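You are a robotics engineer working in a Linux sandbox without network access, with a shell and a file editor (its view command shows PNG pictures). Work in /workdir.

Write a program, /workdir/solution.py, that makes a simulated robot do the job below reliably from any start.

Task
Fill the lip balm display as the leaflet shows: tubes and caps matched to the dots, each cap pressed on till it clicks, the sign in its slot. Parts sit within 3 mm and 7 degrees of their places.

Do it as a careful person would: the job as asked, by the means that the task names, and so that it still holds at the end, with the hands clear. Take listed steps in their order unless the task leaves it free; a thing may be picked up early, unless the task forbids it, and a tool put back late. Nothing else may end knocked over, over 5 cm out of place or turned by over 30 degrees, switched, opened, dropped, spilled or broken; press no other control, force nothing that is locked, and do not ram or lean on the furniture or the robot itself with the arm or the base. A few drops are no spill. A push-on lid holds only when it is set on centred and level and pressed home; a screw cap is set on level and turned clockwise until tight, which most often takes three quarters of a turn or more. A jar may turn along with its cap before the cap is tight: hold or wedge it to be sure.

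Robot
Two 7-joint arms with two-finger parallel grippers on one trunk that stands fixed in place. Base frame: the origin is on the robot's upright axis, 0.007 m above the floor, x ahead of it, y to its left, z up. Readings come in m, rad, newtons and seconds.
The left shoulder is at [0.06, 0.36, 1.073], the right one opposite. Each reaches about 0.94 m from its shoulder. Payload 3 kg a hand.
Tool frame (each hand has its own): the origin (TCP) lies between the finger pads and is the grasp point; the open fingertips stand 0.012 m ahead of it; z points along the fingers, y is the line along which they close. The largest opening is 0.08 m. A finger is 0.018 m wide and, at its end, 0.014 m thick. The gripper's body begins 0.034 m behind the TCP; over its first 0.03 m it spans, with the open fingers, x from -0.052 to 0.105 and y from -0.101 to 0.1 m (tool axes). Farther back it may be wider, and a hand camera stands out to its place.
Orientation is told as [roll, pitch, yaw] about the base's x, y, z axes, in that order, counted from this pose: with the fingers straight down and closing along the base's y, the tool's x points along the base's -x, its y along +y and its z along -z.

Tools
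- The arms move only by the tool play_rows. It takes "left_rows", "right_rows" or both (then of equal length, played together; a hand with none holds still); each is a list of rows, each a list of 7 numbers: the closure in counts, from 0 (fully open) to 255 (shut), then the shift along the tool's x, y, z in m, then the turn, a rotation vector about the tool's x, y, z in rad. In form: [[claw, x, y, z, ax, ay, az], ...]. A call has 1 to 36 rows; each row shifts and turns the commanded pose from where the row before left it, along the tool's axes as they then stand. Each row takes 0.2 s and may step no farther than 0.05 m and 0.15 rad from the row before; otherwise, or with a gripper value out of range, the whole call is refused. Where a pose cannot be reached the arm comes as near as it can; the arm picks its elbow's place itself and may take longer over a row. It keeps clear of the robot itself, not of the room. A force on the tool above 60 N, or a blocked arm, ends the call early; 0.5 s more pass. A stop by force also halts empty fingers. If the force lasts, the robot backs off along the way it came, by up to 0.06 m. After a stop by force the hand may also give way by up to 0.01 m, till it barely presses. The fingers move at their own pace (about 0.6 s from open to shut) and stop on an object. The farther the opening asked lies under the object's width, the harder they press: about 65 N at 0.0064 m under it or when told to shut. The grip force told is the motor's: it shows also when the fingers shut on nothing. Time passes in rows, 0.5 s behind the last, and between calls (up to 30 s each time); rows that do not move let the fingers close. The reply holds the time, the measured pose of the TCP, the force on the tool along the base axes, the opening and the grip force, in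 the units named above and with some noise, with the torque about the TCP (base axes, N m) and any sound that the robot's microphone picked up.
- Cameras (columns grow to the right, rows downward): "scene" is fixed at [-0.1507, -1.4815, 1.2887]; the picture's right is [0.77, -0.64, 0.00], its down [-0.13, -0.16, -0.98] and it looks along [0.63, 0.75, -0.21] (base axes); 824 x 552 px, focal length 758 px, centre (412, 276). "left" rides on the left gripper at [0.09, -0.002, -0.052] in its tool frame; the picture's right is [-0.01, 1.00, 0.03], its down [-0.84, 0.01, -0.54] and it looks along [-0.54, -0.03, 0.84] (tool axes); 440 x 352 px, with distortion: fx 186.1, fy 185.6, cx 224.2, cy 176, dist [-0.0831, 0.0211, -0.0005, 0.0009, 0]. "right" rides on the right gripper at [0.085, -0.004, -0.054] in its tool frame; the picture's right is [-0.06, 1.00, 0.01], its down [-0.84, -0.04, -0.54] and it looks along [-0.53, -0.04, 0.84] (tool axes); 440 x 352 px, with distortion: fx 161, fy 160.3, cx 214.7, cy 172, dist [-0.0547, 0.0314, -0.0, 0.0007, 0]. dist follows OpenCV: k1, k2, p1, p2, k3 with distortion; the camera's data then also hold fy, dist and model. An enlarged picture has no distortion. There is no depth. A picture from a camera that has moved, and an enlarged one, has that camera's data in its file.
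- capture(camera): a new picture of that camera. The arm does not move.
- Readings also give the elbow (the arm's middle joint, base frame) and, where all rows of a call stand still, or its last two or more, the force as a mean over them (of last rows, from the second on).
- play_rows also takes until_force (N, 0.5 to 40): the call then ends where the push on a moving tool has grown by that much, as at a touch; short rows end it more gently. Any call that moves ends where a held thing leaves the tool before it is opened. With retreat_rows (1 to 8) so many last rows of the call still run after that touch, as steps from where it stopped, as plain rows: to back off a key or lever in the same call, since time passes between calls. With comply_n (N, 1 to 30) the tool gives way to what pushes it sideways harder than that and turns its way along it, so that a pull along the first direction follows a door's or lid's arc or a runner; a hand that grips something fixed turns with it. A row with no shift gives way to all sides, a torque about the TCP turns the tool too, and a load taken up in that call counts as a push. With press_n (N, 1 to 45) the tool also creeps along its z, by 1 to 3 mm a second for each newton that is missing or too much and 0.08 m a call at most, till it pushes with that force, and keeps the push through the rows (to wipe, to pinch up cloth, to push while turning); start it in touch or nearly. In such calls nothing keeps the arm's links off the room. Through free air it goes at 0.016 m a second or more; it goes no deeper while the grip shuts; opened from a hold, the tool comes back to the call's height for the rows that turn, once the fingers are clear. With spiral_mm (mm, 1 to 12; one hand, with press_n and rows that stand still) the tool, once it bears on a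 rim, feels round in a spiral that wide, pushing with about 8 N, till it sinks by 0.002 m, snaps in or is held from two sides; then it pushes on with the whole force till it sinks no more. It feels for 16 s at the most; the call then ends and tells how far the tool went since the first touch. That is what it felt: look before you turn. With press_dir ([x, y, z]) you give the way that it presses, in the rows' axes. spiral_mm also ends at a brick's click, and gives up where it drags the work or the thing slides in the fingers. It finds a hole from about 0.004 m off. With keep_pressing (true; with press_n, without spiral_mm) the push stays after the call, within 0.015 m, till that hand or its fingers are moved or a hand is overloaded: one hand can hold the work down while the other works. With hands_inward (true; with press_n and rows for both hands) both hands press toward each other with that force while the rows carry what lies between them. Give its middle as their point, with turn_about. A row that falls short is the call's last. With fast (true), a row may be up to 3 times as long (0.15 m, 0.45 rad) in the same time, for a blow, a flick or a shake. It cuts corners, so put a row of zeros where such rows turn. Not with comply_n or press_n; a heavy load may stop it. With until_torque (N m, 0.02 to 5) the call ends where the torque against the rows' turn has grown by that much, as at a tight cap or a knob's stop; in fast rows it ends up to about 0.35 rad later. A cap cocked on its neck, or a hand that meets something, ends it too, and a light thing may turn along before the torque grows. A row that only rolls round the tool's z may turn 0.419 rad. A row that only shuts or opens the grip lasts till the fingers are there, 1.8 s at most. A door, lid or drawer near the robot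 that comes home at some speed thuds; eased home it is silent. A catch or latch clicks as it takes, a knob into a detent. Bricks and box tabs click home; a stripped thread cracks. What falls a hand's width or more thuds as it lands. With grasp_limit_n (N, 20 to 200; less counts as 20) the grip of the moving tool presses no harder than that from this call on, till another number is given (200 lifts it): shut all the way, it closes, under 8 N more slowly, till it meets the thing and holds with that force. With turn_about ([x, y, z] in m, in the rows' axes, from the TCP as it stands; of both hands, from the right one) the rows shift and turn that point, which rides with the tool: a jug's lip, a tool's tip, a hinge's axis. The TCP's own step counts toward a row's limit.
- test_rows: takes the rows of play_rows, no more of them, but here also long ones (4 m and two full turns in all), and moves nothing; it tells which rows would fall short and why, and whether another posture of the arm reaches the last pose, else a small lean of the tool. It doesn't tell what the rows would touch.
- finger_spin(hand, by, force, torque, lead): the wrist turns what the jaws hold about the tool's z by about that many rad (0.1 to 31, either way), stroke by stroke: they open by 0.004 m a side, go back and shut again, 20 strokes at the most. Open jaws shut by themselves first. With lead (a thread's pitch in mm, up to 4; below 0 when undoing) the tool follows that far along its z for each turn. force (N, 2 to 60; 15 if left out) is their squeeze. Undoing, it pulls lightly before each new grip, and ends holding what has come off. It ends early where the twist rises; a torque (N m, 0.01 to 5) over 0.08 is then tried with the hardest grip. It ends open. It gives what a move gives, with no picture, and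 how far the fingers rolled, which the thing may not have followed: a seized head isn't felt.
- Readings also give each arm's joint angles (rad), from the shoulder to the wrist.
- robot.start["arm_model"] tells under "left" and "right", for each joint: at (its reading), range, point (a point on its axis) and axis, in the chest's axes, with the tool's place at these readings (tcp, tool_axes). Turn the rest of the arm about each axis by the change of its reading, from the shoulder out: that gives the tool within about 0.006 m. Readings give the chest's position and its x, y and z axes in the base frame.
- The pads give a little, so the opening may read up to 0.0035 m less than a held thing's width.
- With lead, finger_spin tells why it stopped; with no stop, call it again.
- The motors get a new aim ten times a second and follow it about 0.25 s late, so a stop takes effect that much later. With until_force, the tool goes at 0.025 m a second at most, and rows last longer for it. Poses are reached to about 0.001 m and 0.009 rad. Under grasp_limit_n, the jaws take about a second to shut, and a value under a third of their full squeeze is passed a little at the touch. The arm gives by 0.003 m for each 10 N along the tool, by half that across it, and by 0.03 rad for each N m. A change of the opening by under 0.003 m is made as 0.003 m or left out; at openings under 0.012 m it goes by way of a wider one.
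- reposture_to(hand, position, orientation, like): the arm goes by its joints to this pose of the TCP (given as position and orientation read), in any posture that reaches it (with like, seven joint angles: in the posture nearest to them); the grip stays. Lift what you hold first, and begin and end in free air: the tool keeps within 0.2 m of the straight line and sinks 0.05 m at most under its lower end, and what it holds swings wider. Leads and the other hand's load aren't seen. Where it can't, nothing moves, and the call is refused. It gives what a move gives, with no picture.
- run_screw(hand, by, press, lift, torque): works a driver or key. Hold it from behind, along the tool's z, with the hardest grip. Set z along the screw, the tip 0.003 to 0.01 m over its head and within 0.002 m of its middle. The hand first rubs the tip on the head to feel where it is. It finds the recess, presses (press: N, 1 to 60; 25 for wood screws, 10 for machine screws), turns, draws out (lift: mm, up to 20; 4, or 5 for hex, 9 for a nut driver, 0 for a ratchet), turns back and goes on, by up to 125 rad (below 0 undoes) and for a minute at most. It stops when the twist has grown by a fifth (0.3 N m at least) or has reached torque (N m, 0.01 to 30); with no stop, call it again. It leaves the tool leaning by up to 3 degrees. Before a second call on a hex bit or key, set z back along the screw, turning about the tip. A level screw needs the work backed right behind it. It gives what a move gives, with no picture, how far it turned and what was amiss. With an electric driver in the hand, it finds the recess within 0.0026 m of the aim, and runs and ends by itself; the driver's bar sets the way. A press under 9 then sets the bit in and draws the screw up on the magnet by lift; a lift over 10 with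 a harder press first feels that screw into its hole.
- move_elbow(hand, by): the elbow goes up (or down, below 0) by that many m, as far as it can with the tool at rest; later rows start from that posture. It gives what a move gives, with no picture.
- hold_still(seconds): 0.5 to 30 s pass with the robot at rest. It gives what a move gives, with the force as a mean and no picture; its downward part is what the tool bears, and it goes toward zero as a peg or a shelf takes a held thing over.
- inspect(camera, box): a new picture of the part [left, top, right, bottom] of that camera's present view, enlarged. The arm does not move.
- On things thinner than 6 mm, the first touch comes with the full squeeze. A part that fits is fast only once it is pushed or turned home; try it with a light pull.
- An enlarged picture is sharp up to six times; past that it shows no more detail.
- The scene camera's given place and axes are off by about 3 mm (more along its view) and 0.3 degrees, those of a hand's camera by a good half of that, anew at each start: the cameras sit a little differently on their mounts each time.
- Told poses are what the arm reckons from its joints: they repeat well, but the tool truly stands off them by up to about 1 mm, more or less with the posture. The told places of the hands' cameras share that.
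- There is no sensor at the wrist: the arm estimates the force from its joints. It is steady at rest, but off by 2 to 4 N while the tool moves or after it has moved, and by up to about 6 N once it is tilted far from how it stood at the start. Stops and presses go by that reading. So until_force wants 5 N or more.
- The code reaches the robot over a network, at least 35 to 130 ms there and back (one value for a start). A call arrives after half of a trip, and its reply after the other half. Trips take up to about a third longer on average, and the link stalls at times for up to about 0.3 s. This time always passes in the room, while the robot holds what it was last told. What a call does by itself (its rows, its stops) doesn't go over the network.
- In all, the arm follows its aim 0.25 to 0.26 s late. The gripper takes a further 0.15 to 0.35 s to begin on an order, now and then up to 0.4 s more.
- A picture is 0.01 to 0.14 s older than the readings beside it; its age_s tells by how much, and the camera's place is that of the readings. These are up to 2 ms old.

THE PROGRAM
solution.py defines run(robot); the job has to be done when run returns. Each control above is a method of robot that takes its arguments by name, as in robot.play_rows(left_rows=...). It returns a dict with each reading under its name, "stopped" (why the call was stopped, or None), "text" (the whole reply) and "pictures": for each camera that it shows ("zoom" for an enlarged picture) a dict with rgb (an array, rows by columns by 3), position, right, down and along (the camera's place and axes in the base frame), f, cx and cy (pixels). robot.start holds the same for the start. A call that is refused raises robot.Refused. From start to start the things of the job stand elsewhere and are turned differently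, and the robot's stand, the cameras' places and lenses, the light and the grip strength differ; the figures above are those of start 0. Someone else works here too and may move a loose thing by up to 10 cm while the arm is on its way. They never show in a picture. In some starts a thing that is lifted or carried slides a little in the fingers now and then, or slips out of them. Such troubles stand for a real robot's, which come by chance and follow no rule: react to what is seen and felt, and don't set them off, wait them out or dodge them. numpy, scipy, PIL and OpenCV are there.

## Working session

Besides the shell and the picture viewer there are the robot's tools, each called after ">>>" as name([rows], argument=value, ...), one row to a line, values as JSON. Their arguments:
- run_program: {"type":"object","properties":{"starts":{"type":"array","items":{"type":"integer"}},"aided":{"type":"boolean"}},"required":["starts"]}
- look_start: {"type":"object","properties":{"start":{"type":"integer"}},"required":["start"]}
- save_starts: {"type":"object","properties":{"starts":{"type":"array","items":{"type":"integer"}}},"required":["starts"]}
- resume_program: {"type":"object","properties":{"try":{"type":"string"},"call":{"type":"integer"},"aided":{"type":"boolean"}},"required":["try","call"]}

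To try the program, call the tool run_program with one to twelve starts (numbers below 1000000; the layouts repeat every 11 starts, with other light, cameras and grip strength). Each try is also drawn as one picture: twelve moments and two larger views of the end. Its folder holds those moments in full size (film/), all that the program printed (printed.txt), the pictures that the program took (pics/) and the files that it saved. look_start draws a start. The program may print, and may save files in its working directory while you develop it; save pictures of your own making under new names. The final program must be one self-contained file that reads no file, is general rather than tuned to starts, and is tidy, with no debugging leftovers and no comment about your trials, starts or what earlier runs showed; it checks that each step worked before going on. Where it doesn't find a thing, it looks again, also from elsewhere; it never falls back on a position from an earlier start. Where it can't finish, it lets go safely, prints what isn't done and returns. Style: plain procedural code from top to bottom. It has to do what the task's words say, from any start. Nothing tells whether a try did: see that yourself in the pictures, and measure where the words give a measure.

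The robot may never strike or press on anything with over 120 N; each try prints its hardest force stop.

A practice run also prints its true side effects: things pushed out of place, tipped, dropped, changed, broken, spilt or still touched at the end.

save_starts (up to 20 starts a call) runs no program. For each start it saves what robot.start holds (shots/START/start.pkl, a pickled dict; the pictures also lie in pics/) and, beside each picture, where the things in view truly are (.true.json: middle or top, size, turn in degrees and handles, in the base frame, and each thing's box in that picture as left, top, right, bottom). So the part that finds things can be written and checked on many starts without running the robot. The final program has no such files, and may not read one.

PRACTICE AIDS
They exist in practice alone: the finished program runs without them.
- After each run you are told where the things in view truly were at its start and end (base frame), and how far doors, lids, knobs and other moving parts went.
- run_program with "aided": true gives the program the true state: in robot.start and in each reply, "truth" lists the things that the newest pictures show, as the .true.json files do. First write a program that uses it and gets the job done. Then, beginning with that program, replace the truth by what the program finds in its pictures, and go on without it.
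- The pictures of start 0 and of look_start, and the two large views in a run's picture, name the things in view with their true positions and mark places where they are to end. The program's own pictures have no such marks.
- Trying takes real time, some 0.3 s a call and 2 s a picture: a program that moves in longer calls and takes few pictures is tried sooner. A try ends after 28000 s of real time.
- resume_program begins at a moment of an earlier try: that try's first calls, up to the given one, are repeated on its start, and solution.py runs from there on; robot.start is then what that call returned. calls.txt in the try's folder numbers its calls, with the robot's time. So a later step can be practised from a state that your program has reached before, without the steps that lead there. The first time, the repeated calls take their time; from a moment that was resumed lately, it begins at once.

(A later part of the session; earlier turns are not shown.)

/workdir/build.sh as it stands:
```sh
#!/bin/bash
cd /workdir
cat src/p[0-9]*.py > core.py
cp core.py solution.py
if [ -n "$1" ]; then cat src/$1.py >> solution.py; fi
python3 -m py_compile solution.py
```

```bash
cd /workdir && cat src/p7_parts.py
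```

```text
# ---------------------------------------------------------------- picking up

def look_at(robot, arm, things, margin=0.01):
    """A picture that frames these things, given as pairs (thing, pose)."""
    return look(robot, arm, np.concatenate([placed(pose, bounds_of(thing)) for thing, pose in things]), margin)


def follow(thing, grasp, before):
    """A grasp that was made for a thing's earlier pose, brought to where the thing is now known to be."""
    now = world["loose"][thing]
    point = (0, 0, LENGTH[thing[0]] / 2) if thing == SIGN else in_frame(before, grasp)[0] * UP / size(1)
    was, has_become = (complex(*pose[1][:2, 1 if thing == SIGN else 2]) for pose in (before, now))
    if abs(was) > 0.5:
        grasp = turned_about(grasp, placed(before, point), np.angle(has_become / was) * UP)
    return shifted(grasp, placed(now, point) - placed(before, point))


def mark_bump(arm, width):
    """Count the place of the fingertips as clutter from now on, so that the next grasp is another one."""
    tips = np.array(list(product((-0.006, 0, 0.006), (-width / 2 - 0.007, width / 2 + 0.007), (0.011, 0.013))))
    world["bumps"] += list(arm["at"][0] + tips @ arm["at"][1].T)


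def approach(robot, arm, thing, grasp, width):
    """Bring the open hand down to a grasp, looking twice on the way, and correct it by what is seen."""
    make_ready(robot, arm, width)
    travel(robot, arm, grasp)
    pose = world["loose"][thing]
    around = pose[0] + 0.03 * UP + corners((-0.08, -0.08, 0), (0.08, 0.08, 0))
    review([look(robot, arm, np.r_[around, placed(pose, bounds_of(thing))])], pose[0])
    grasp, pose = follow(thing, grasp, pose), world["loose"][thing]
    if clearance(arm, grasp, width, obstacles(pose[0], thing)) < 0.5 * MM:
        raise RuntimeError(f"there is no room for the hand at the {named(thing)}")
    heights = arm["aim"][0][2] - 0.01, grasp[0][2] + 0.06, grasp[0][2] + 0.03
    move(robot, arm, [raised_to(arm, grasp, height) for height in heights], 0.03)
    view = look_at(robot, arm, [(thing, pose)], 0.015)
    seen, share = fit_resting([view], thing, pose, 0.005)
    arm["in_doubt"] = share < 0.6 or not is_upright(pose)
    if share > 0.4:
        world["loose"][thing] = seen
    elif thing == SIGN or presence([view], thing, pose) is not None:
        raise RuntimeError(f"the {named(thing)} is not under the hand")
    grasp = follow(thing, grasp, pose)
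    play(robot, arm, [(arm["aim"][0] + (grasp[0] - arm["at"][0]) * (1, 1, 0) - 0.004 * UP, grasp[1])], still=1)
    highest = grasp[0][2] + 3 * MM
    if thing[0] == "cap" and is_upright(pose):
        # Fingertips that come down on a low holder can still take a standing cap by its top.
        highest = pose[0][2] + size(CAP_LENGTH) + 8 * MM
    if lower_till_touch(robot, arm, arm["aim"][0][2] - grasp[0][2], 8) and arm["at"][0][2] > highest:
        mark_bump(arm, width)
        raise RuntimeError(f"the hand met something on its way down to the {named(thing)}")


def let_go(robot, arm, width):
    arm["held"] = None
    set_fingers(robot, arm, width)


def grip(robot, arm, thing, in_hand):
    """Shut the fingers and check that the thing is between them."""
    open_width = arm["width"]
    if thing == SIGN:
        # Shut briskly, so that the tipping sign has no time to sink between the pads.
        set_fingers(robot, arm, 0.0, grasp_limit_n=200)
    set_fingers(robot, arm, 0.0, grasp_limit_n=22)
    least, most = (0.3 * MM, 0.009) if thing == SIGN else span_of(thing, in_hand) + np.array([-0.005, 0.002])
    if not least < arm["width"] < most:
        mark_bump(arm, open_width)
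        let_go(robot, arm, open_width)
        raise RuntimeError(f"the fingers did not close on the {named(thing)}")
    arm.update(held=thing, in_hand=in_hand)


def take(robot, arm, part):
    """Grip the part, which centres and straightens it between the pads, and lift it."""
    pose = in_frame(arm["at"], world["loose"][part])
    axis = unit(pose[1][:, 2] * ((0, 1, 0) if is_by_ends(pose) else (1, 0, 1)))
    foot = middle_of(part, pose) * (1, 0, 1) - size(LENGTH[part[0]] / 2) * axis
    grip(robot, arm, part, (foot, axes_along(axis)))
    del world["loose"][part]
    move(robot, arm, [shifted(arm["aim"], 0.03 * UP)], 0.006)


def neighbours(part):
    """The loose parts that may be in the way at a part or at its place, nearest first."""
    places = np.array([middle_of(part, world["loose"][part]), seat_of(part)[0]])
    distances = {other: np.linalg.norm((middle_of(other, pose) - places)[:, :2], axis=1).min()
                 for other, pose in world["loose"].items() if other not in (part, SIGN)}
    return sorted((other for other in distances if distances[other] < 0.11), key=distances.get)


def choose_pick(candidates):
    """Which part to pick up and how: (cost, arm, pose, opening, part, whether it goes straight to its place).

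    A part goes by way of the mat if no one grasp serves for the whole way.  If no candidate can be grasped at all,
    a neighbour is put aside.
    """
    plans = []
    for part in candidates:
        upright, relays = is_upright(world["loose"][part]), world["relayed"].count(part)
        plans.append((*plan_part(part, [(0, seat_of(part))]), part, True))
        if plans[-1][0] > 6:
            goals = [(cost + 20 * relays * (is_upright(goal) == upright), goal) for cost, goal in mat_goals(part)]
            plans.append((*plan_part(part, goals[:1] if upright else goals), part, False))
        if min(plan[0] for plan in plans) < (4 + 8 * bool(relays) if upright else 40):
            break
    for part in neighbours(candidates[0]):
        if min(plan[0] for plan in plans) == np.inf and world["relayed"].count(part) < 2:
            plans.append((*plan_part(part, mat_goals(part)), part, False))
    return min(plans, key=lambda plan: plan[0])


def pick_part(robot, candidates):
    """Pick up one of these parts.  Fallen ones and those that were put down on the way come first."""
    cost, arm, grasp, width, part, direct = choose_pick(
        sorted(candidates, key=lambda each: (is_upright(world["loose"][each]), each not in world["relayed"])))
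    if cost == np.inf:
        raise RuntimeError("no grasp was found for the " + " or the ".join(named(each) for each in candidates))
    approach(robot, arm, part, grasp, width)
    arm["tries_left"] = 2 if direct else 0
    take(robot, arm, part)


# ---------------------------------------------------------------- putting in tubes and caps

def measure_in_hand(arm, view):
    """Find how a part sits between the pads, which may have let it slide.  Returns whether it was seen."""
    thing, hidden = arm["held"], hidden_test(arm["held"])
    before = from_frame(view["tool"], arm["in_hand"])
    pads, axes = view["tool"][0] + PAD_MIDDLE * MM * view["tool"][1][:, 2], view["tool"][1]

    def adjusted(pose, numbers):
        return shifted(turned_about(pose, pads, numbers[3] * axes[:, 1]), axes @ numbers[:3])

    # A cap is so short that a swing looks much like a shift; it is only reckoned with when there is a reason.
    swings = (0, -8, 8, -20, 20) if thing[0] == "tube" or arm["in_doubt"] else (0,)
    results = []
    for swing, slide in product(swings, (0, 3.5, 7, 12, -5)):
        start = adjusted(before, (0, 0, slide * MM, swing * DEG))
        spread = (2 if arm["in_doubt"] else 0.6) * MM, 0.5 * MM, 2 * MM, 0.08 if swing else 0.004
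        numbers, share, _ = fit_outline([view], lambda n, _: outline_of(thing, adjusted(start, n), view, start),
                                        spread, 0.003, hidden)
        results.append((share - 0.25 * (swing != 0), adjusted(start, numbers)))
        if share > 0.75:
            break
    share, pose = max(results, key=lambda each: each[0])
    if share > 0.3:
        arm["in_hand"] = in_frame(view["tool"], pose)
    return share > 0.3


def straight_over(arm, point):
    """The tool's pose that brings the held part upright with its lower end at this point."""
    axes = arm["aim"][1]
    axis = axes @ arm["in_hand"][1][:, 2]
    if angle_between(axis, UP) > 1.2 * DEG:
        axes = rotation_between(axis, UP) @ axes
    return point - axes @ arm["in_hand"][0], axes


def carry_over(robot, arm, goals):
    """Carry the held part to above the best of the goals.  Returns that goal and the tool's pose for it."""
    part = arm["held"]
    _, goal, tool = best_goal(arm, part, arm["in_hand"], goals, around_goal(part, goals[0][1]))
    if tool is None:
        raise RuntimeError(f"the {named(part)} cannot be put in place as it is held")
    park(robot, other_arm(arm))
    travel(robot, arm, tool)
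    return goal, tool


def check_stand(view):
    """Measure the stand anew.  Returns whether it is still where the hand was sent for it."""
    gone = follow_stand([view])
    if gone is None:
        raise RuntimeError("the stand is not seen")
    return gone < 0.008


def measure_standing(view, thing):
    """The pose of a tube or a cap in the display, where it may lean a little."""
    start = shifted(seat_of(thing), (thing[0] == "cap") * size(CAP_PROUD) * UP)
    pose, share = fit_pose([view], thing, start, (0.6 * MM, 0.6 * MM, 2 * MM), (0.02, 0.02, 0), 0.005)
    if thing[0] == "cap":
        # A cap's ends show poorly against its tube and under a sheen, so its colour tells whether it is there.
        share = presence([view], thing, pose) or 0
    if share > 0.35 and is_in_place(thing, pose):
        return pose
    if world["missed"].count(thing) < 2:
        world["missed"].append(thing)
        world["done"].discard(thing)
        raise RuntimeError(f"the {named(thing)} is not seen in its place")
    return start


def mouth_of(thing, view=None):
    """Where a part's lower end goes in: the hole's mouth for a tube, the top of its tube for a cap."""
    tube = "tube", thing[1]
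    if thing == tube:
        return placed(world["stand"], HOLES[thing[1]])
    return placed(measure_standing(view, tube) if view else seat_of(tube), (0, 0, TUBE_LENGTH))


def line_up(robot, arm):
    """Hold the part just over its hole or tube, correcting by sight.  Returns that mouth's place."""
    thing, tube = arm["held"], ("tube", arm["held"][1])
    for _ in range(3):
        move(robot, arm, [straight_over(arm, mouth_of(thing) + 0.008 * UP)], 0.03)
        view = look_at(robot, arm, [(STAND, world["stand"]), (thing, held_pose(arm))], 0.0)
        if not check_stand(view):
            raise RuntimeError("the stand has moved")
        if thing != tube:
            view = look_at(robot, arm, [(thing, held_pose(arm)), (tube, seat_of(tube))], 0.004)
        if not measure_in_hand(arm, view):
            raise RuntimeError(f"the {named(thing)} is not seen in the hand")
        mouth = mouth_of(thing, view)
        off = mouth - held_pose(arm)[0]
        if angle_between(held_pose(arm)[1][:, 2], UP) < 2.5 * DEG and -0.012 < off[2] < -0.004:
            break
    for _ in range(2):
        off = mouth - held_pose(arm)[0]
        if np.linalg.norm(off[:2]) > 0.2 * MM:
            play(robot, arm, [shifted(arm["aim"], off * (1, 1, 0) - 1.6 * MM * UP)], still=2)
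    return mouth


def push_in(robot, arm, mouth, depth):
    """Lower the held part till it touches.  Returns whether it went in below the mouth by about this depth."""
    for force in (6, 10):
        lower_till_touch(robot, arm, held_pose(arm)[0][2] - mouth[2] + depth + 4 * MM, force)
        reached = mouth[2] - held_pose(arm)[0][2]
        if reached < 2 * MM or reached > depth - 2.5 * MM:
            break
    return reached > depth - 5 * MM


def feel_in(robot, arm):
    """Search for the opening in a small spiral under a light push."""
    play(robot, arm, [], still=3, press_n=9, spiral_mm=3, press_dir=(-UP @ arm["aim"][1]).tolist())
    arm["aim"] = arm["at"][0], arm["aim"][1]


def fit_part(robot, arm):
    """Put the held tube into its hole, or the held cap on its tube, and let go."""
    thing = arm["held"]
    for _ in range(3):
        carry_over(robot, arm, [(0, seat_of(thing))])
        view = look_at(robot, arm, [(STAND, world["stand"]), (thing, held_pose(arm))])
        measure_in_hand(arm, view)
        if check_stand(view):
            break
    review([view], seat_of(thing)[0])
    depth = size(HOLE_DEPTH if thing[0] == "tube" else TUBE_LENGTH - TUBE_BODY - CAP_PROUD)
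    for attempt in range(4):
        mouth, clicks = line_up(robot, arm), world["clicks"]
        if push_in(robot, arm, mouth, depth):
            break
        if attempt:
            feel_in(robot, arm)
            if push_in(robot, arm, mouth, depth):
                break
        rise(robot, arm, max(mouth[2] - held_pose(arm)[0][2], 0) + 0.01)
        arm["in_doubt"] = True
    else:
        raise RuntimeError(f"the {named(thing)} would not go in")
    let_go(robot, arm, span_of(thing, arm["in_hand"]) + RELEASE_SPARE)
    world["done"].add(thing)
    if world["clicks"] > clicks:
        world["clicked"].add(thing)
    rise(robot, arm, 0.035)
    if is_finished(thing):
        confirm_seated(robot, arm, thing)


def confirm_seated(robot, arm, thing):
    """Look whether a tube or cap is down in its place.  Returns its pose."""
    return measure_standing(look_at(robot, arm, [(thing, seat_of(thing))], 0.018), thing)


def press_cap(robot, cap):
    """Press a cap down with the shut fingertips, harder in stages, till it clicks."""
    _, arm, tool = plan_press(cap)
    if tool is None:
        raise RuntimeError(f"the {named(cap)} cannot be reached for pressing")
    park(robot, other_arm(arm))
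    arm["claw"], above = claw_for(size(2 * CAP_RADIUS) + RELEASE_SPARE), shifted(tool, 0.03 * UP)
    shift, turning = in_frame(arm["aim"], above)
    if np.linalg.norm(shift) > 0.03 or Rotation.from_matrix(turning).magnitude() > 0.3:
        travel(robot, arm, tool)
    move(robot, arm, [above], 0.03)
    top = (0, 0, CAP_LENGTH)
    tool = shifted(tool, placed(confirm_seated(robot, arm, cap), top) - placed(seat_of(cap), top))
    arm["claw"], clicks = 255, world["clicks"]
    move(robot, arm, [above, above, shifted(tool, 0.004 * UP)], 0.01)
    if arm["width"] > 3 * MM:
        set_fingers(robot, arm, 0.0)
    if not lower_till_touch(robot, arm, 0.018, 6):
        raise RuntimeError(f"the fingertips missed the {named(cap)}")
    start, down = arm["aim"], (-UP @ arm["aim"][1]).tolist()
    for force in (13, 21, 29, 37, 45, 45, None):
        if world["clicks"] > clicks:
            break
        # The arm bends under the load, which would carry the fingertips aside.
        steady = shifted(arm["aim"], (start[0] - arm["at"][0]) * (1, 1, 0))
        if force is None:
            play(robot, arm, [shifted(steady, -0.006 * UP)], 0.001, still=2)
        elif play(robot, arm, [steady], still=2, press_n=force, press_dir=down):
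            break
    eased = shifted(start, 0.8 * MM * max(arm["force"][2], 0) * UP)
    play(robot, arm, [eased, shifted(eased, 0.03 * UP)], 0.012, still=2)
    if world["clicks"] == clicks:
        raise RuntimeError(f"the {named(cap)} did not click")
    world["clicked"].add(cap)


def set_down(robot, arm):
    """Stand the held part on a free place of the mat, or lay it there if the grasp allows no more, and let go."""
    part = arm["held"]
    goal, tool = carry_over(robot, arm, mat_goals(part))
    if is_upright(goal):
        for height, margin in ((0.009, 0.03), (0.005, 0.015)):
            measure_in_hand(arm, look_at(robot, arm, [(part, held_pose(arm))], margin))
            move(robot, arm, [straight_over(arm, goal[0] + height * UP)], 0.03)
    else:
        move(robot, arm, [shifted(tool, 0.012 * UP)], 0.03)
    for force in (5, 8):
        lower_till_touch(robot, arm, lowest(part, held_pose(arm)) - world["mat"] + 0.005, force)
        if lowest(part, held_pose(arm)) < world["mat"] + 2 * MM:
            break
    world["loose"][part] = np.r_[held_pose(arm)[0][:2], goal[0][2]], goal[1]
    world["relayed"].append(part)
    world["surveyed"] = is_upright(goal) and not (arm["in_doubt"] and part[0] == "cap")
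    let_go(robot, arm, span_of(part, arm["in_hand"]) + PICK_SPARE)
    rise(robot, arm, 0.035)
```

```bash
cd /workdir && ./build.sh && awk 'length>120' solution.py | wc -l && grep -n -i -E "debug|truth|open\(|pickle|start [0-9]|trial|TODO" solution.py; python3 -m pyflakes solution.py 2>&1 | head; cp solution.py plain_C.py; md5sum solution.py; df -h /workdir | tail -1
```

```text
0
python3.13: No module named pyflakes
ccb682e43b93e0c0cd30ae415e803419  solution.py
/dev/vda        252G  5.8G   76G   8% /
```

```bash
cd /workdir && cat src/p8_sign.py src/p8_tfallen.py
```

```text
# ---------------------------------------------------------------- putting in the sign

def pick_sign(robot):
    """Pinch the sign and draw it straight up.  If it binds in its holder, ease it to and fro."""
    cost, arm, grasp, in_hand = plan_sign()
    if cost == np.inf:
        raise RuntimeError("no grasp was found for the sign")
    approach(robot, arm, SIGN, grasp, SIGN_PICK_OPENING)
    grip(robot, arm, SIGN, in_hand)
    pinch, backward = arm["aim"], world["loose"].pop(SIGN)[1][:, 0]
    for ease in (0, 0.003, -0.003, 0.006):
        start = shifted(pinch, ease * backward)
        play(robot, arm, [start, shifted(start, 0.018 * UP)], 0.004, still=2)
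        if arm["width"] < 3.2 * MM and arm["at"][0][2] > pinch[0][2] + 0.014:
            return
    play(robot, arm, [pinch], 0.004)
    let_go(robot, arm, SIGN_PICK_OPENING)
    raise RuntimeError("the sign sticks in its holder")


def watch(robot, watcher, point):
    """Put the free hand's camera in front of the sign that has its lower edge at this point."""
    place = point + (-0.255, watcher["side"] * 0.11, 0.135)
    watcher["claw"] = 0
    travel(robot, watcher, (place, tool_axes(np.arctan2(*(point - place)[1::-1]), 0.25)))


def view_of_sign(robot, arm, pose):
    """A picture of the sign and the stand.  Its camera is shifted to agree with the stand's known pose."""
    view, fits = look_at(robot, arm, [(STAND, world["stand"]), (SIGN, pose)], 0.008), []
    for down, right in product((0, -4, 4, -8, 8), repeat=2):
        guess = shifted(world["stand"], view["axes"] @ (right * MM, down * MM, 0))
        fits.append(fit_pose([view], STAND, guess, 0.003, (0, 0, 0.01), 0.004))
        if fits[-1][1] > 0.75:
            break
    seen, share = max(fits, key=lambda each: each[1])
    if share < 0.5:
        raise RuntimeError("the stand is not seen")
    view["eye"] = view["eye"] + seat_of(SIGN)[0] - placed(seen, (SLOT_X, 0, SLOT_TOP - SLOT_DEPTH))
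    return view


def measure_sign_in_hand(arm, view):
    """Find from the front how the sign sits between the pads, which may have let it slide or turn."""
    before, hidden = held_pose(arm), hidden_test(SIGN)
    x, y, z = before[1].T

    def adjusted(pose, numbers):
        return shifted(turned_about(pose, arm["at"][0], numbers[2] * x), numbers[0] * y + numbers[1] * z)

    results = []
    for swing, slide in product((0, -10, 10, -20, 20, -32, 32), (0, -8, -16, 6)):
        start = adjusted(before, (0, slide * MM, swing * DEG))
        numbers, share, _ = fit_outline([view], lambda n, _: sign_outline(adjusted(start, n), view, True),
                                        (0.006, 0.005, 0.1), 0.01, hidden)
        results.append((share, adjusted(start, numbers)))
        if share > 0.7:
            break
    share, pose = max(results, key=lambda each: each[0])
    if share < 0.4:
        raise RuntimeError("the sign is not seen in the hand")
    arm["in_hand"] = in_frame(arm["at"], pose)


def near_end(arm):
    """Which of the held sign's ends is on the side of the hand's camera: 1 for the left one, -1 for the right one."""
    return np.sign(arm["in_hand"][1][0, 1])


def measure_near_end(arm, view):
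    """Correct the sign's place across its face by the end that the holding hand sees edge on."""
    before, end = held_pose(arm), near_end(arm) * SIGN_HALF_LENGTH
    x = before[1][:, 0]

    def outline(numbers, _):
        return [line(*placed(shifted(before, (numbers[0] + face * numbers[1]) * x), [(face, end, 1), (face, end, 6)]),
                     face * x, "light", 10) for face in (-1.2, 1.2)]

    if abs((view["eye"] - before[0]) @ before[1][:, 1]) > size(SIGN_HALF_LENGTH + 8):
        numbers, share, count = fit_outline([view], outline, (1.5 * MM, 0.2 * MM), 0.003, hidden_test(SIGN))
        if share > 0.7 and count > 12:
            arm["in_hand"] = in_frame(arm["at"], shifted(before, numbers[0] * x))


def corner_depths(robot, arm):
    """Look how deep in the slot the held sign's two lower corners are."""
    measure_sign_in_hand(arm, view_of_sign(robot, other_arm(arm), held_pose(arm)))
    ends = placed(held_pose(arm), [(0, -SIGN_HALF_LENGTH, 0), (0, SIGN_HALF_LENGTH, 0)])
    return slot_entry(0, 0)[0][2] - ends[:, 2]


def hand_over(robot, giver):
    """Pass the sign to the other hand in free air."""
    taker = other_arm(giver)
    park(robot, taker)
    travel(robot, giver, tool_holding((np.array([0.69, 0, world["mat"]]), np.eye(3)), giver["in_hand"]))
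    watch(robot, taker, held_pose(giver)[0])
    measure_sign_in_hand(giver, look_at(robot, taker, [(SIGN, held_pose(giver))], 0.025))
    park(robot, taker)
    _, in_hand = plan_take_over(giver)
    if in_hand is None:
        raise RuntimeError("there is no room for the other hand on the sign")
    grasp = tool_holding(held_pose(giver), in_hand)
    taker["claw"] = claw_for(SIGN_OPENING)
    travel(robot, taker, drawn_back(grasp, 0.05))
    play(robot, taker, [grasp], 0.004, until_force=8)
    if np.linalg.norm(taker["at"][0] - grasp[0]) > 4 * MM:
        raise RuntimeError("the other hand did not reach the sign")
    grip(robot, taker, SIGN, in_hand)
    let_go(robot, giver, SIGN_OPENING)
    move(robot, giver, [drawn_back(giver["aim"], 0.05)], 0.01)
    park(robot, giver)


def carry_sign(robot, arm):
    """Bring the held sign over its slot, with the other hand watching.  Returns the lean that the reach calls for."""
    park(robot, other_arm(arm))
    for _ in range(3):
        cost, lean = best_lean(arm, arm["in_hand"], obstacles(seat_of(SIGN)[0], SIGN))
        if cost == np.inf:
            break
        travel(robot, arm, tool_holding(slot_entry(lean, 0), arm["in_hand"]))
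        if check_stand(look_at(robot, arm, [(STAND, world["stand"])], 0.04)):
            move(robot, arm, [tool_holding(slot_entry(lean, -0.03), arm["in_hand"])], 0.02)
            watch(robot, other_arm(arm), seat_of(SIGN)[0])
            corner_depths(robot, arm)
            return lean
    raise RuntimeError("the slot is out of reach")


def enter_slot(robot, arm, lean, aside):
    """Put one corner into the slot, bring it to the slot's end, then level the sign and lower it.

    Returns whether it went in; if not, it is lifted clear again.
    """
    dip, depth = near_end(arm) * 4 * DEG, depth_at(lean)
    move(robot, arm, [tool_holding(slot_entry(lean, -0.008, dip, 0.003), arm["in_hand"])], 0.01)
    view = look_at(robot, arm, [(STAND, world["stand"])])
    if not check_stand(view):
        raise RuntimeError("the stand has moved")
    corner_depths(robot, arm)
    measure_near_end(arm, view)
    start = shifted(slot_entry(lean, -0.003, dip, 0.003), aside * world["stand"][1][:, 0])
    move(robot, arm, [tool_holding(shifted(start, 0.002 * UP), arm["in_hand"])])
    corner = (0, near_end(arm) * SIGN_HALF_LENGTH, 0)
    play(robot, arm, [shifted(arm["aim"], placed(start, corner) - placed(held_pose(arm), corner))], still=2)
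    as_aimed = in_frame(arm["aim"], slot_entry(lean, -0.003, dip, 0.003))

    def go(*entries, **options):
        play(robot, arm, [tool_holding(slot_entry(lean, *entry), as_aimed) for entry in entries], 0.004, **options)

    go((0.005, dip, 0.003), until_force=6)
    depths = corner_depths(robot, arm)
    if depths.max() > 2.5 * MM:
        go((0.005, dip, -0.8 * MM), (0.006, dip / 2, -0.8 * MM))
        go((min(depth, 0.009),), (depth + 0.003 * (lean < 4 * DEG),), until_force=7)
        depths = corner_depths(robot, arm)
        if depths.min() > 0.5 * depth and depths.max() > depth - 4 * MM:
            return True
    move(robot, arm, [shifted(arm["aim"], (max(depths.max(), 0) + 0.008) * start[1][:, 2])], 0.01)
    return False


def straighten_sign(robot, arm):
    """If the sign leans in the slot's play, tip it upright with one of the open fingers that are around it."""
    seat, tool = seat_of(SIGN), shifted(arm["at"], 0.004 * UP)
    view, backward, top = view_of_sign(robot, other_arm(arm), seat), seat[1][:, 0], (0, 0, SIGN_HEIGHT)
    pose, share = fit_in_slot([view])
    if share < 0.45 or not is_in_place(SIGN, pose):
        return
    overhang = (on_level(view, project(view, placed(pose, top)), placed(seat, top)[2]) - seat[0]) @ backward
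    if abs(overhang) > 3 * MM:
        # The hand swings about its wrist, which takes no more reach.
        wrist, tips = drawn_back(tool, WRIST)[0], drawn_back(tool, -PAD_FRONT * MM)[0]
        swing = np.cross(tool[1][:, 2], backward) / np.linalg.norm(tips - wrist)
        centred = turned_about(tool, wrist, (seat[0] - tips) @ backward * swing)
        pushing = turned_about(centred, wrist, -np.sign(overhang) * (arm["width"] / 2 - MM) * swing)
        play(robot, arm, [tool, pushing, pushing, pushing, centred], 0.002, still=1)


def insert_sign(robot, arm):
    """Stand the held sign in its slot and let go."""
    lean = carry_sign(robot, arm)
    if not any(enter_slot(robot, arm, lean, aside * MM) for aside in (0, 0, -1.3, 1.3, -2.6, 2.6)):
        raise RuntimeError("the sign would not go into its slot")
    world["loose"][SIGN] = held_pose(arm)
    let_go(robot, arm, SIGN_OPENING)
    straighten_sign(robot, arm)
    move(robot, arm, [shifted(arm["aim"], 0.035 * slot_entry(lean, 0)[1][:, 2])], 0.01)


def confirm_sign(robot, watcher):
    """Look whether the sign stands right in its slot.  If not it stays a loose thing, to be taken again."""
    pose, share = fit_in_slot([view_of_sign(robot, watcher, world["loose"][SIGN])])
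    if share < 0.45:
        raise RuntimeError("the sign is not seen in its slot")
    world["loose"][SIGN] = pose
    if is_in_place(SIGN, pose):
        del world["loose"][SIGN]
        world["done"].add(SIGN)


def stand_sign_down(robot, arm):
    """Lower the held sign onto a free place of the mat and let go."""
    tool = tool_holding((free_place(SIGN), np.eye(3)), arm["in_hand"])
    travel(robot, arm, tool)
    lower_till_touch(robot, arm, arm["aim"][0][2] - tool[0][2] + 0.005, 6)
    let_go(robot, arm, SIGN_OPENING)
    rise(robot, arm, 0.035)


# ---------------------------------------------------------------- a sign that has fallen over
# It is too thin to take off the mat.  So it is pushed, stripe first, along a lane that runs slantwise to the
# table's front edge, till one corner sticks out and the right hand can pinch it by its faces.

def lane():
    """The middle and the axes of the sign as it lies at the lane's start, beside the stand."""
    return world["stand"][0] + (-0.07, -0.23, MM), yawed(-30 * DEG) @ turn([0, -90 * DEG, 0])


def off_lane(pose):
    """By what angle and distance the lying sign misses the lane."""
    _, aside, along = (middle_of(SIGN, pose) - lane()[0]) @ lane()[1]
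    return abs(wrap(np.arctan2(*(lane()[1].T @ pose[1])[1:, 2]))), np.hypot(aside, min(along, 0.1 * along))


def pushes(pose):
    """The ways to shift the lying sign as (own cost, its poses on the way, the fingertips' path).

    It is pushed by an edge, off the middle for turning it.  If it lies on something it is dragged by its face.
    """
    middle, shares = middle_of(SIGN, pose), np.linspace(0, 1, 5)
    drag = np.outer(shares, 0.08 * unit((lane()[0] - middle) * (1, 1, 0)))
    options = [(0.1, [shifted(pose, each) for each in drag], middle + drag)]
    if placed(pose, bounds_of(SIGN))[:, 2].max() > world["mat"] + 0.007:
        return options
    halves = size((0, SIGN_HALF_LENGTH, SIGN_HEIGHT / 2))
    for axis, way, off, distance in product((1, 2), (-1, 1), (0, -0.4, 0.4, -0.8, 0.8), (0.02, 0.04, 0.07)):
        inward = way * unit(pose[1][:, axis] * (1, 1, 0))
        lever = off * halves[3 - axis]
        tips = lever * np.cross(inward, UP) - (halves[axis] + 0.013) * inward + (world["mat"] - middle[2]) * UP
        poses, path = [], [middle + tips - 0.013 * inward]
        for gone in shares * distance:
            angle = lever * gone / (halves @ halves)
            shift = gone * yawed(angle / 2) @ inward
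            poses.append(shifted(turned_about(pose, middle, angle * UP), shift))
            path.append(middle + shift + yawed(angle) @ tips)
        options.append((0.0, poses, np.array(path)))
    return options


def overlap(pose, spots):
    """How many of the spots the lying sign would run into."""
    local = np.abs((spots - middle_of(SIGN, pose)) * (1, 1, 0) @ pose[1][:, 1:])
    return np.sum(np.all(local < size((SIGN_HALF_LENGTH + 4, SIGN_HEIGHT / 2 + 4)), axis=1))


def plan_push(pose):
    """The push that brings the sign nearest to its lane: (cost, arm, the tool's path, where the sign ends)."""
    spots = obstacles(middle_of(SIGN, pose), SIGN)
    in_the_way, rated = np.concatenate([spots[:, :3], world["clutter"]]), []
    for own, poses, path in pushes(pose):
        angle, distance = off_lane(poses[-1])
        crowding = max(overlap(each, in_the_way) for each in poses) - overlap(pose, in_the_way)
        repeats = sum(np.linalg.norm((start - path[0])[:2]) < 0.015 for start in world["pushed"])
        own += 0.15 * angle + distance + max(distance - 0.07, 0) + np.clip(0.001 * crowding, -0.05, 0.15)
        rated.append((own + 0.08 * repeats, poses[-1], path))
    best = np.inf, None, None, None
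    for own, end, path in sorted(rated, key=lambda each: each[0]):
        for tilt, spin, arm in product((0, 15, -15, -30, -45), range(0, 360, 20), arms.values()):
            cost = own + 0.0002 * abs(tilt)
            if cost < best[0]:
                axes = tool_axes(spin * DEG, tilt * DEG)
                tools = [(point - axes @ (np.sign(tilt) * 0.006, 0, 0.0122), axes) for point in path]
                cost += 0.003 * max(pose_cost(arm, tool, 0.0, spots) for tool in tools)
                best = min(best, (cost, arm, tools, end), key=lambda each: each[0])
    return best


def slide_fingertips(robot, arm, path, width):
    """Set the fingertips down at the path's start and draw them along it.

    They press on the sign's face, but only skim the mat, which would come along under a push.
    """
    make_ready(robot, arm, width)
    travel(robot, arm, path[0])
    move(robot, arm, [shifted(path[0], 0.025 * UP)], 0.03)
    world["pushed"].append(path[0][0])
    lower_till_touch(robot, arm, 0.031, 6)
    above = arm["at"][0][2] - path[0][0][2]
    if above > 0.006:
        raise RuntimeError("the fingertips met something on their way down")
    if np.linalg.norm(path[0][0] - middle_of(SIGN, world["loose"][SIGN])) < 0.03:
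        path = [shifted(each, above * UP) for each in path[:1] * 3 + path]
        play(robot, arm, path, 0.005, still=1, press_n=5, press_dir=(-UP @ arm["aim"][1]).tolist())
    else:
        # Fingertips that came down beside the mat have to pass over its edge.
        path = [shifted(each, (above * (above > -3 * MM) + 0.7 * MM) * UP) for each in path]
        play(robot, arm, path, 0.005, until_force=7)
    arm["aim"] = arm["at"][0], arm["aim"][1]
    rise(robot, arm, 0.03)


def feel_table_edge(robot, arm, y):
    """The x of the table's front edge, found by a light touch with the shut fingers."""
    start = np.array([WORK_AREA[0][0], y, world["mat"] - 0.008]), tool_axes(0)
    make_ready(robot, arm, 0.0)
    travel(robot, arm, start)
    move(robot, arm, [shifted(start, 0.035 * UP)], 0.03)
    blocked = lower_till_touch(robot, arm, 0.035, 6)
    if blocked or not play(robot, arm, [shifted(start, (0.17, 0, 0))], 0.003, until_force=7):
        raise RuntimeError("the table's edge was not found")
    edge = arm["at"][0][0] + PAD_HALF_WIDTH * MM
    move(robot, arm, [shifted(arm["aim"], (-0.008, 0, 0)), shifted(arm["aim"], (-0.008, 0, 0.04))], 0.02)
    return edge


def pinch_overhang(robot, arm, grasp, in_hand):
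    """Come in level from in front of the table and lift the sign by its corner."""
    park(robot, other_arm(arm))
    park(robot, arm)
    arm["claw"], start = claw_for(0.056), drawn_back(grasp, 0.04)
    travel(robot, arm, start)
    blocked = lower_till_touch(robot, arm, arm["aim"][0][2] - start[0][2], 12)
    if blocked or play(robot, arm, [grasp], 0.004, until_force=8):
        raise RuntimeError("the hand met something at the table's edge")
    grip(robot, arm, SIGN, in_hand)
    del world["loose"][SIGN]
    park(robot, arm)


def recover_sign(robot):
    """Take the fallen sign one stage on: toward its lane, along it to the table's edge, or into the hand."""
    pose, arm = world["loose"][SIGN], arms["right"]
    middle, (_, axes), (angle, distance) = middle_of(SIGN, pose), lane(), off_lane(pose)
    world["surveyed"] = False
    if angle > 15 * DEG or distance > 0.04:
        _, arm, path, end = plan_push(pose)
        if arm is None:
            raise RuntimeError("the fallen sign is out of reach")
        slide_fingertips(robot, arm, path, 0.0)
        world["loose"][SIGN] = end
        return
    forward, in_hand = axes[:, 2], grasp_at((0, 22 - SIGN_HALF_LENGTH, PINCH_HEIGHT), tool_axes(90 * DEG))
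    in_lane = np.r_[middle[:2], world["mat"] + 2 * MM] - size(SIGN_HEIGHT / 2) * forward, axes
    grasp = tool_holding(in_lane, in_hand)
    if world["table_edge"] is None:
        world["table_edge"] = feel_table_edge(robot, arm, (grasp[0] + (0.52 - grasp[0][0]) * forward / forward[0])[1])
    to_go = (world["table_edge"] - 0.02 - grasp[0][0]) / forward[0]
    if to_go < 0.005:
        pinch_overhang(robot, arm, shifted(grasp, max(to_go, 0) * forward), in_hand)
    else:
        tips = in_lane[0] + 0.0102 * UP, tool_axes(-30 * DEG)
        slide_fingertips(robot, arm, [shifted(tips, each * forward) for each in (-0.032, to_go - 0.008)], 0.06)
        world["loose"][SIGN] = shifted(in_lane, to_go * forward)
```

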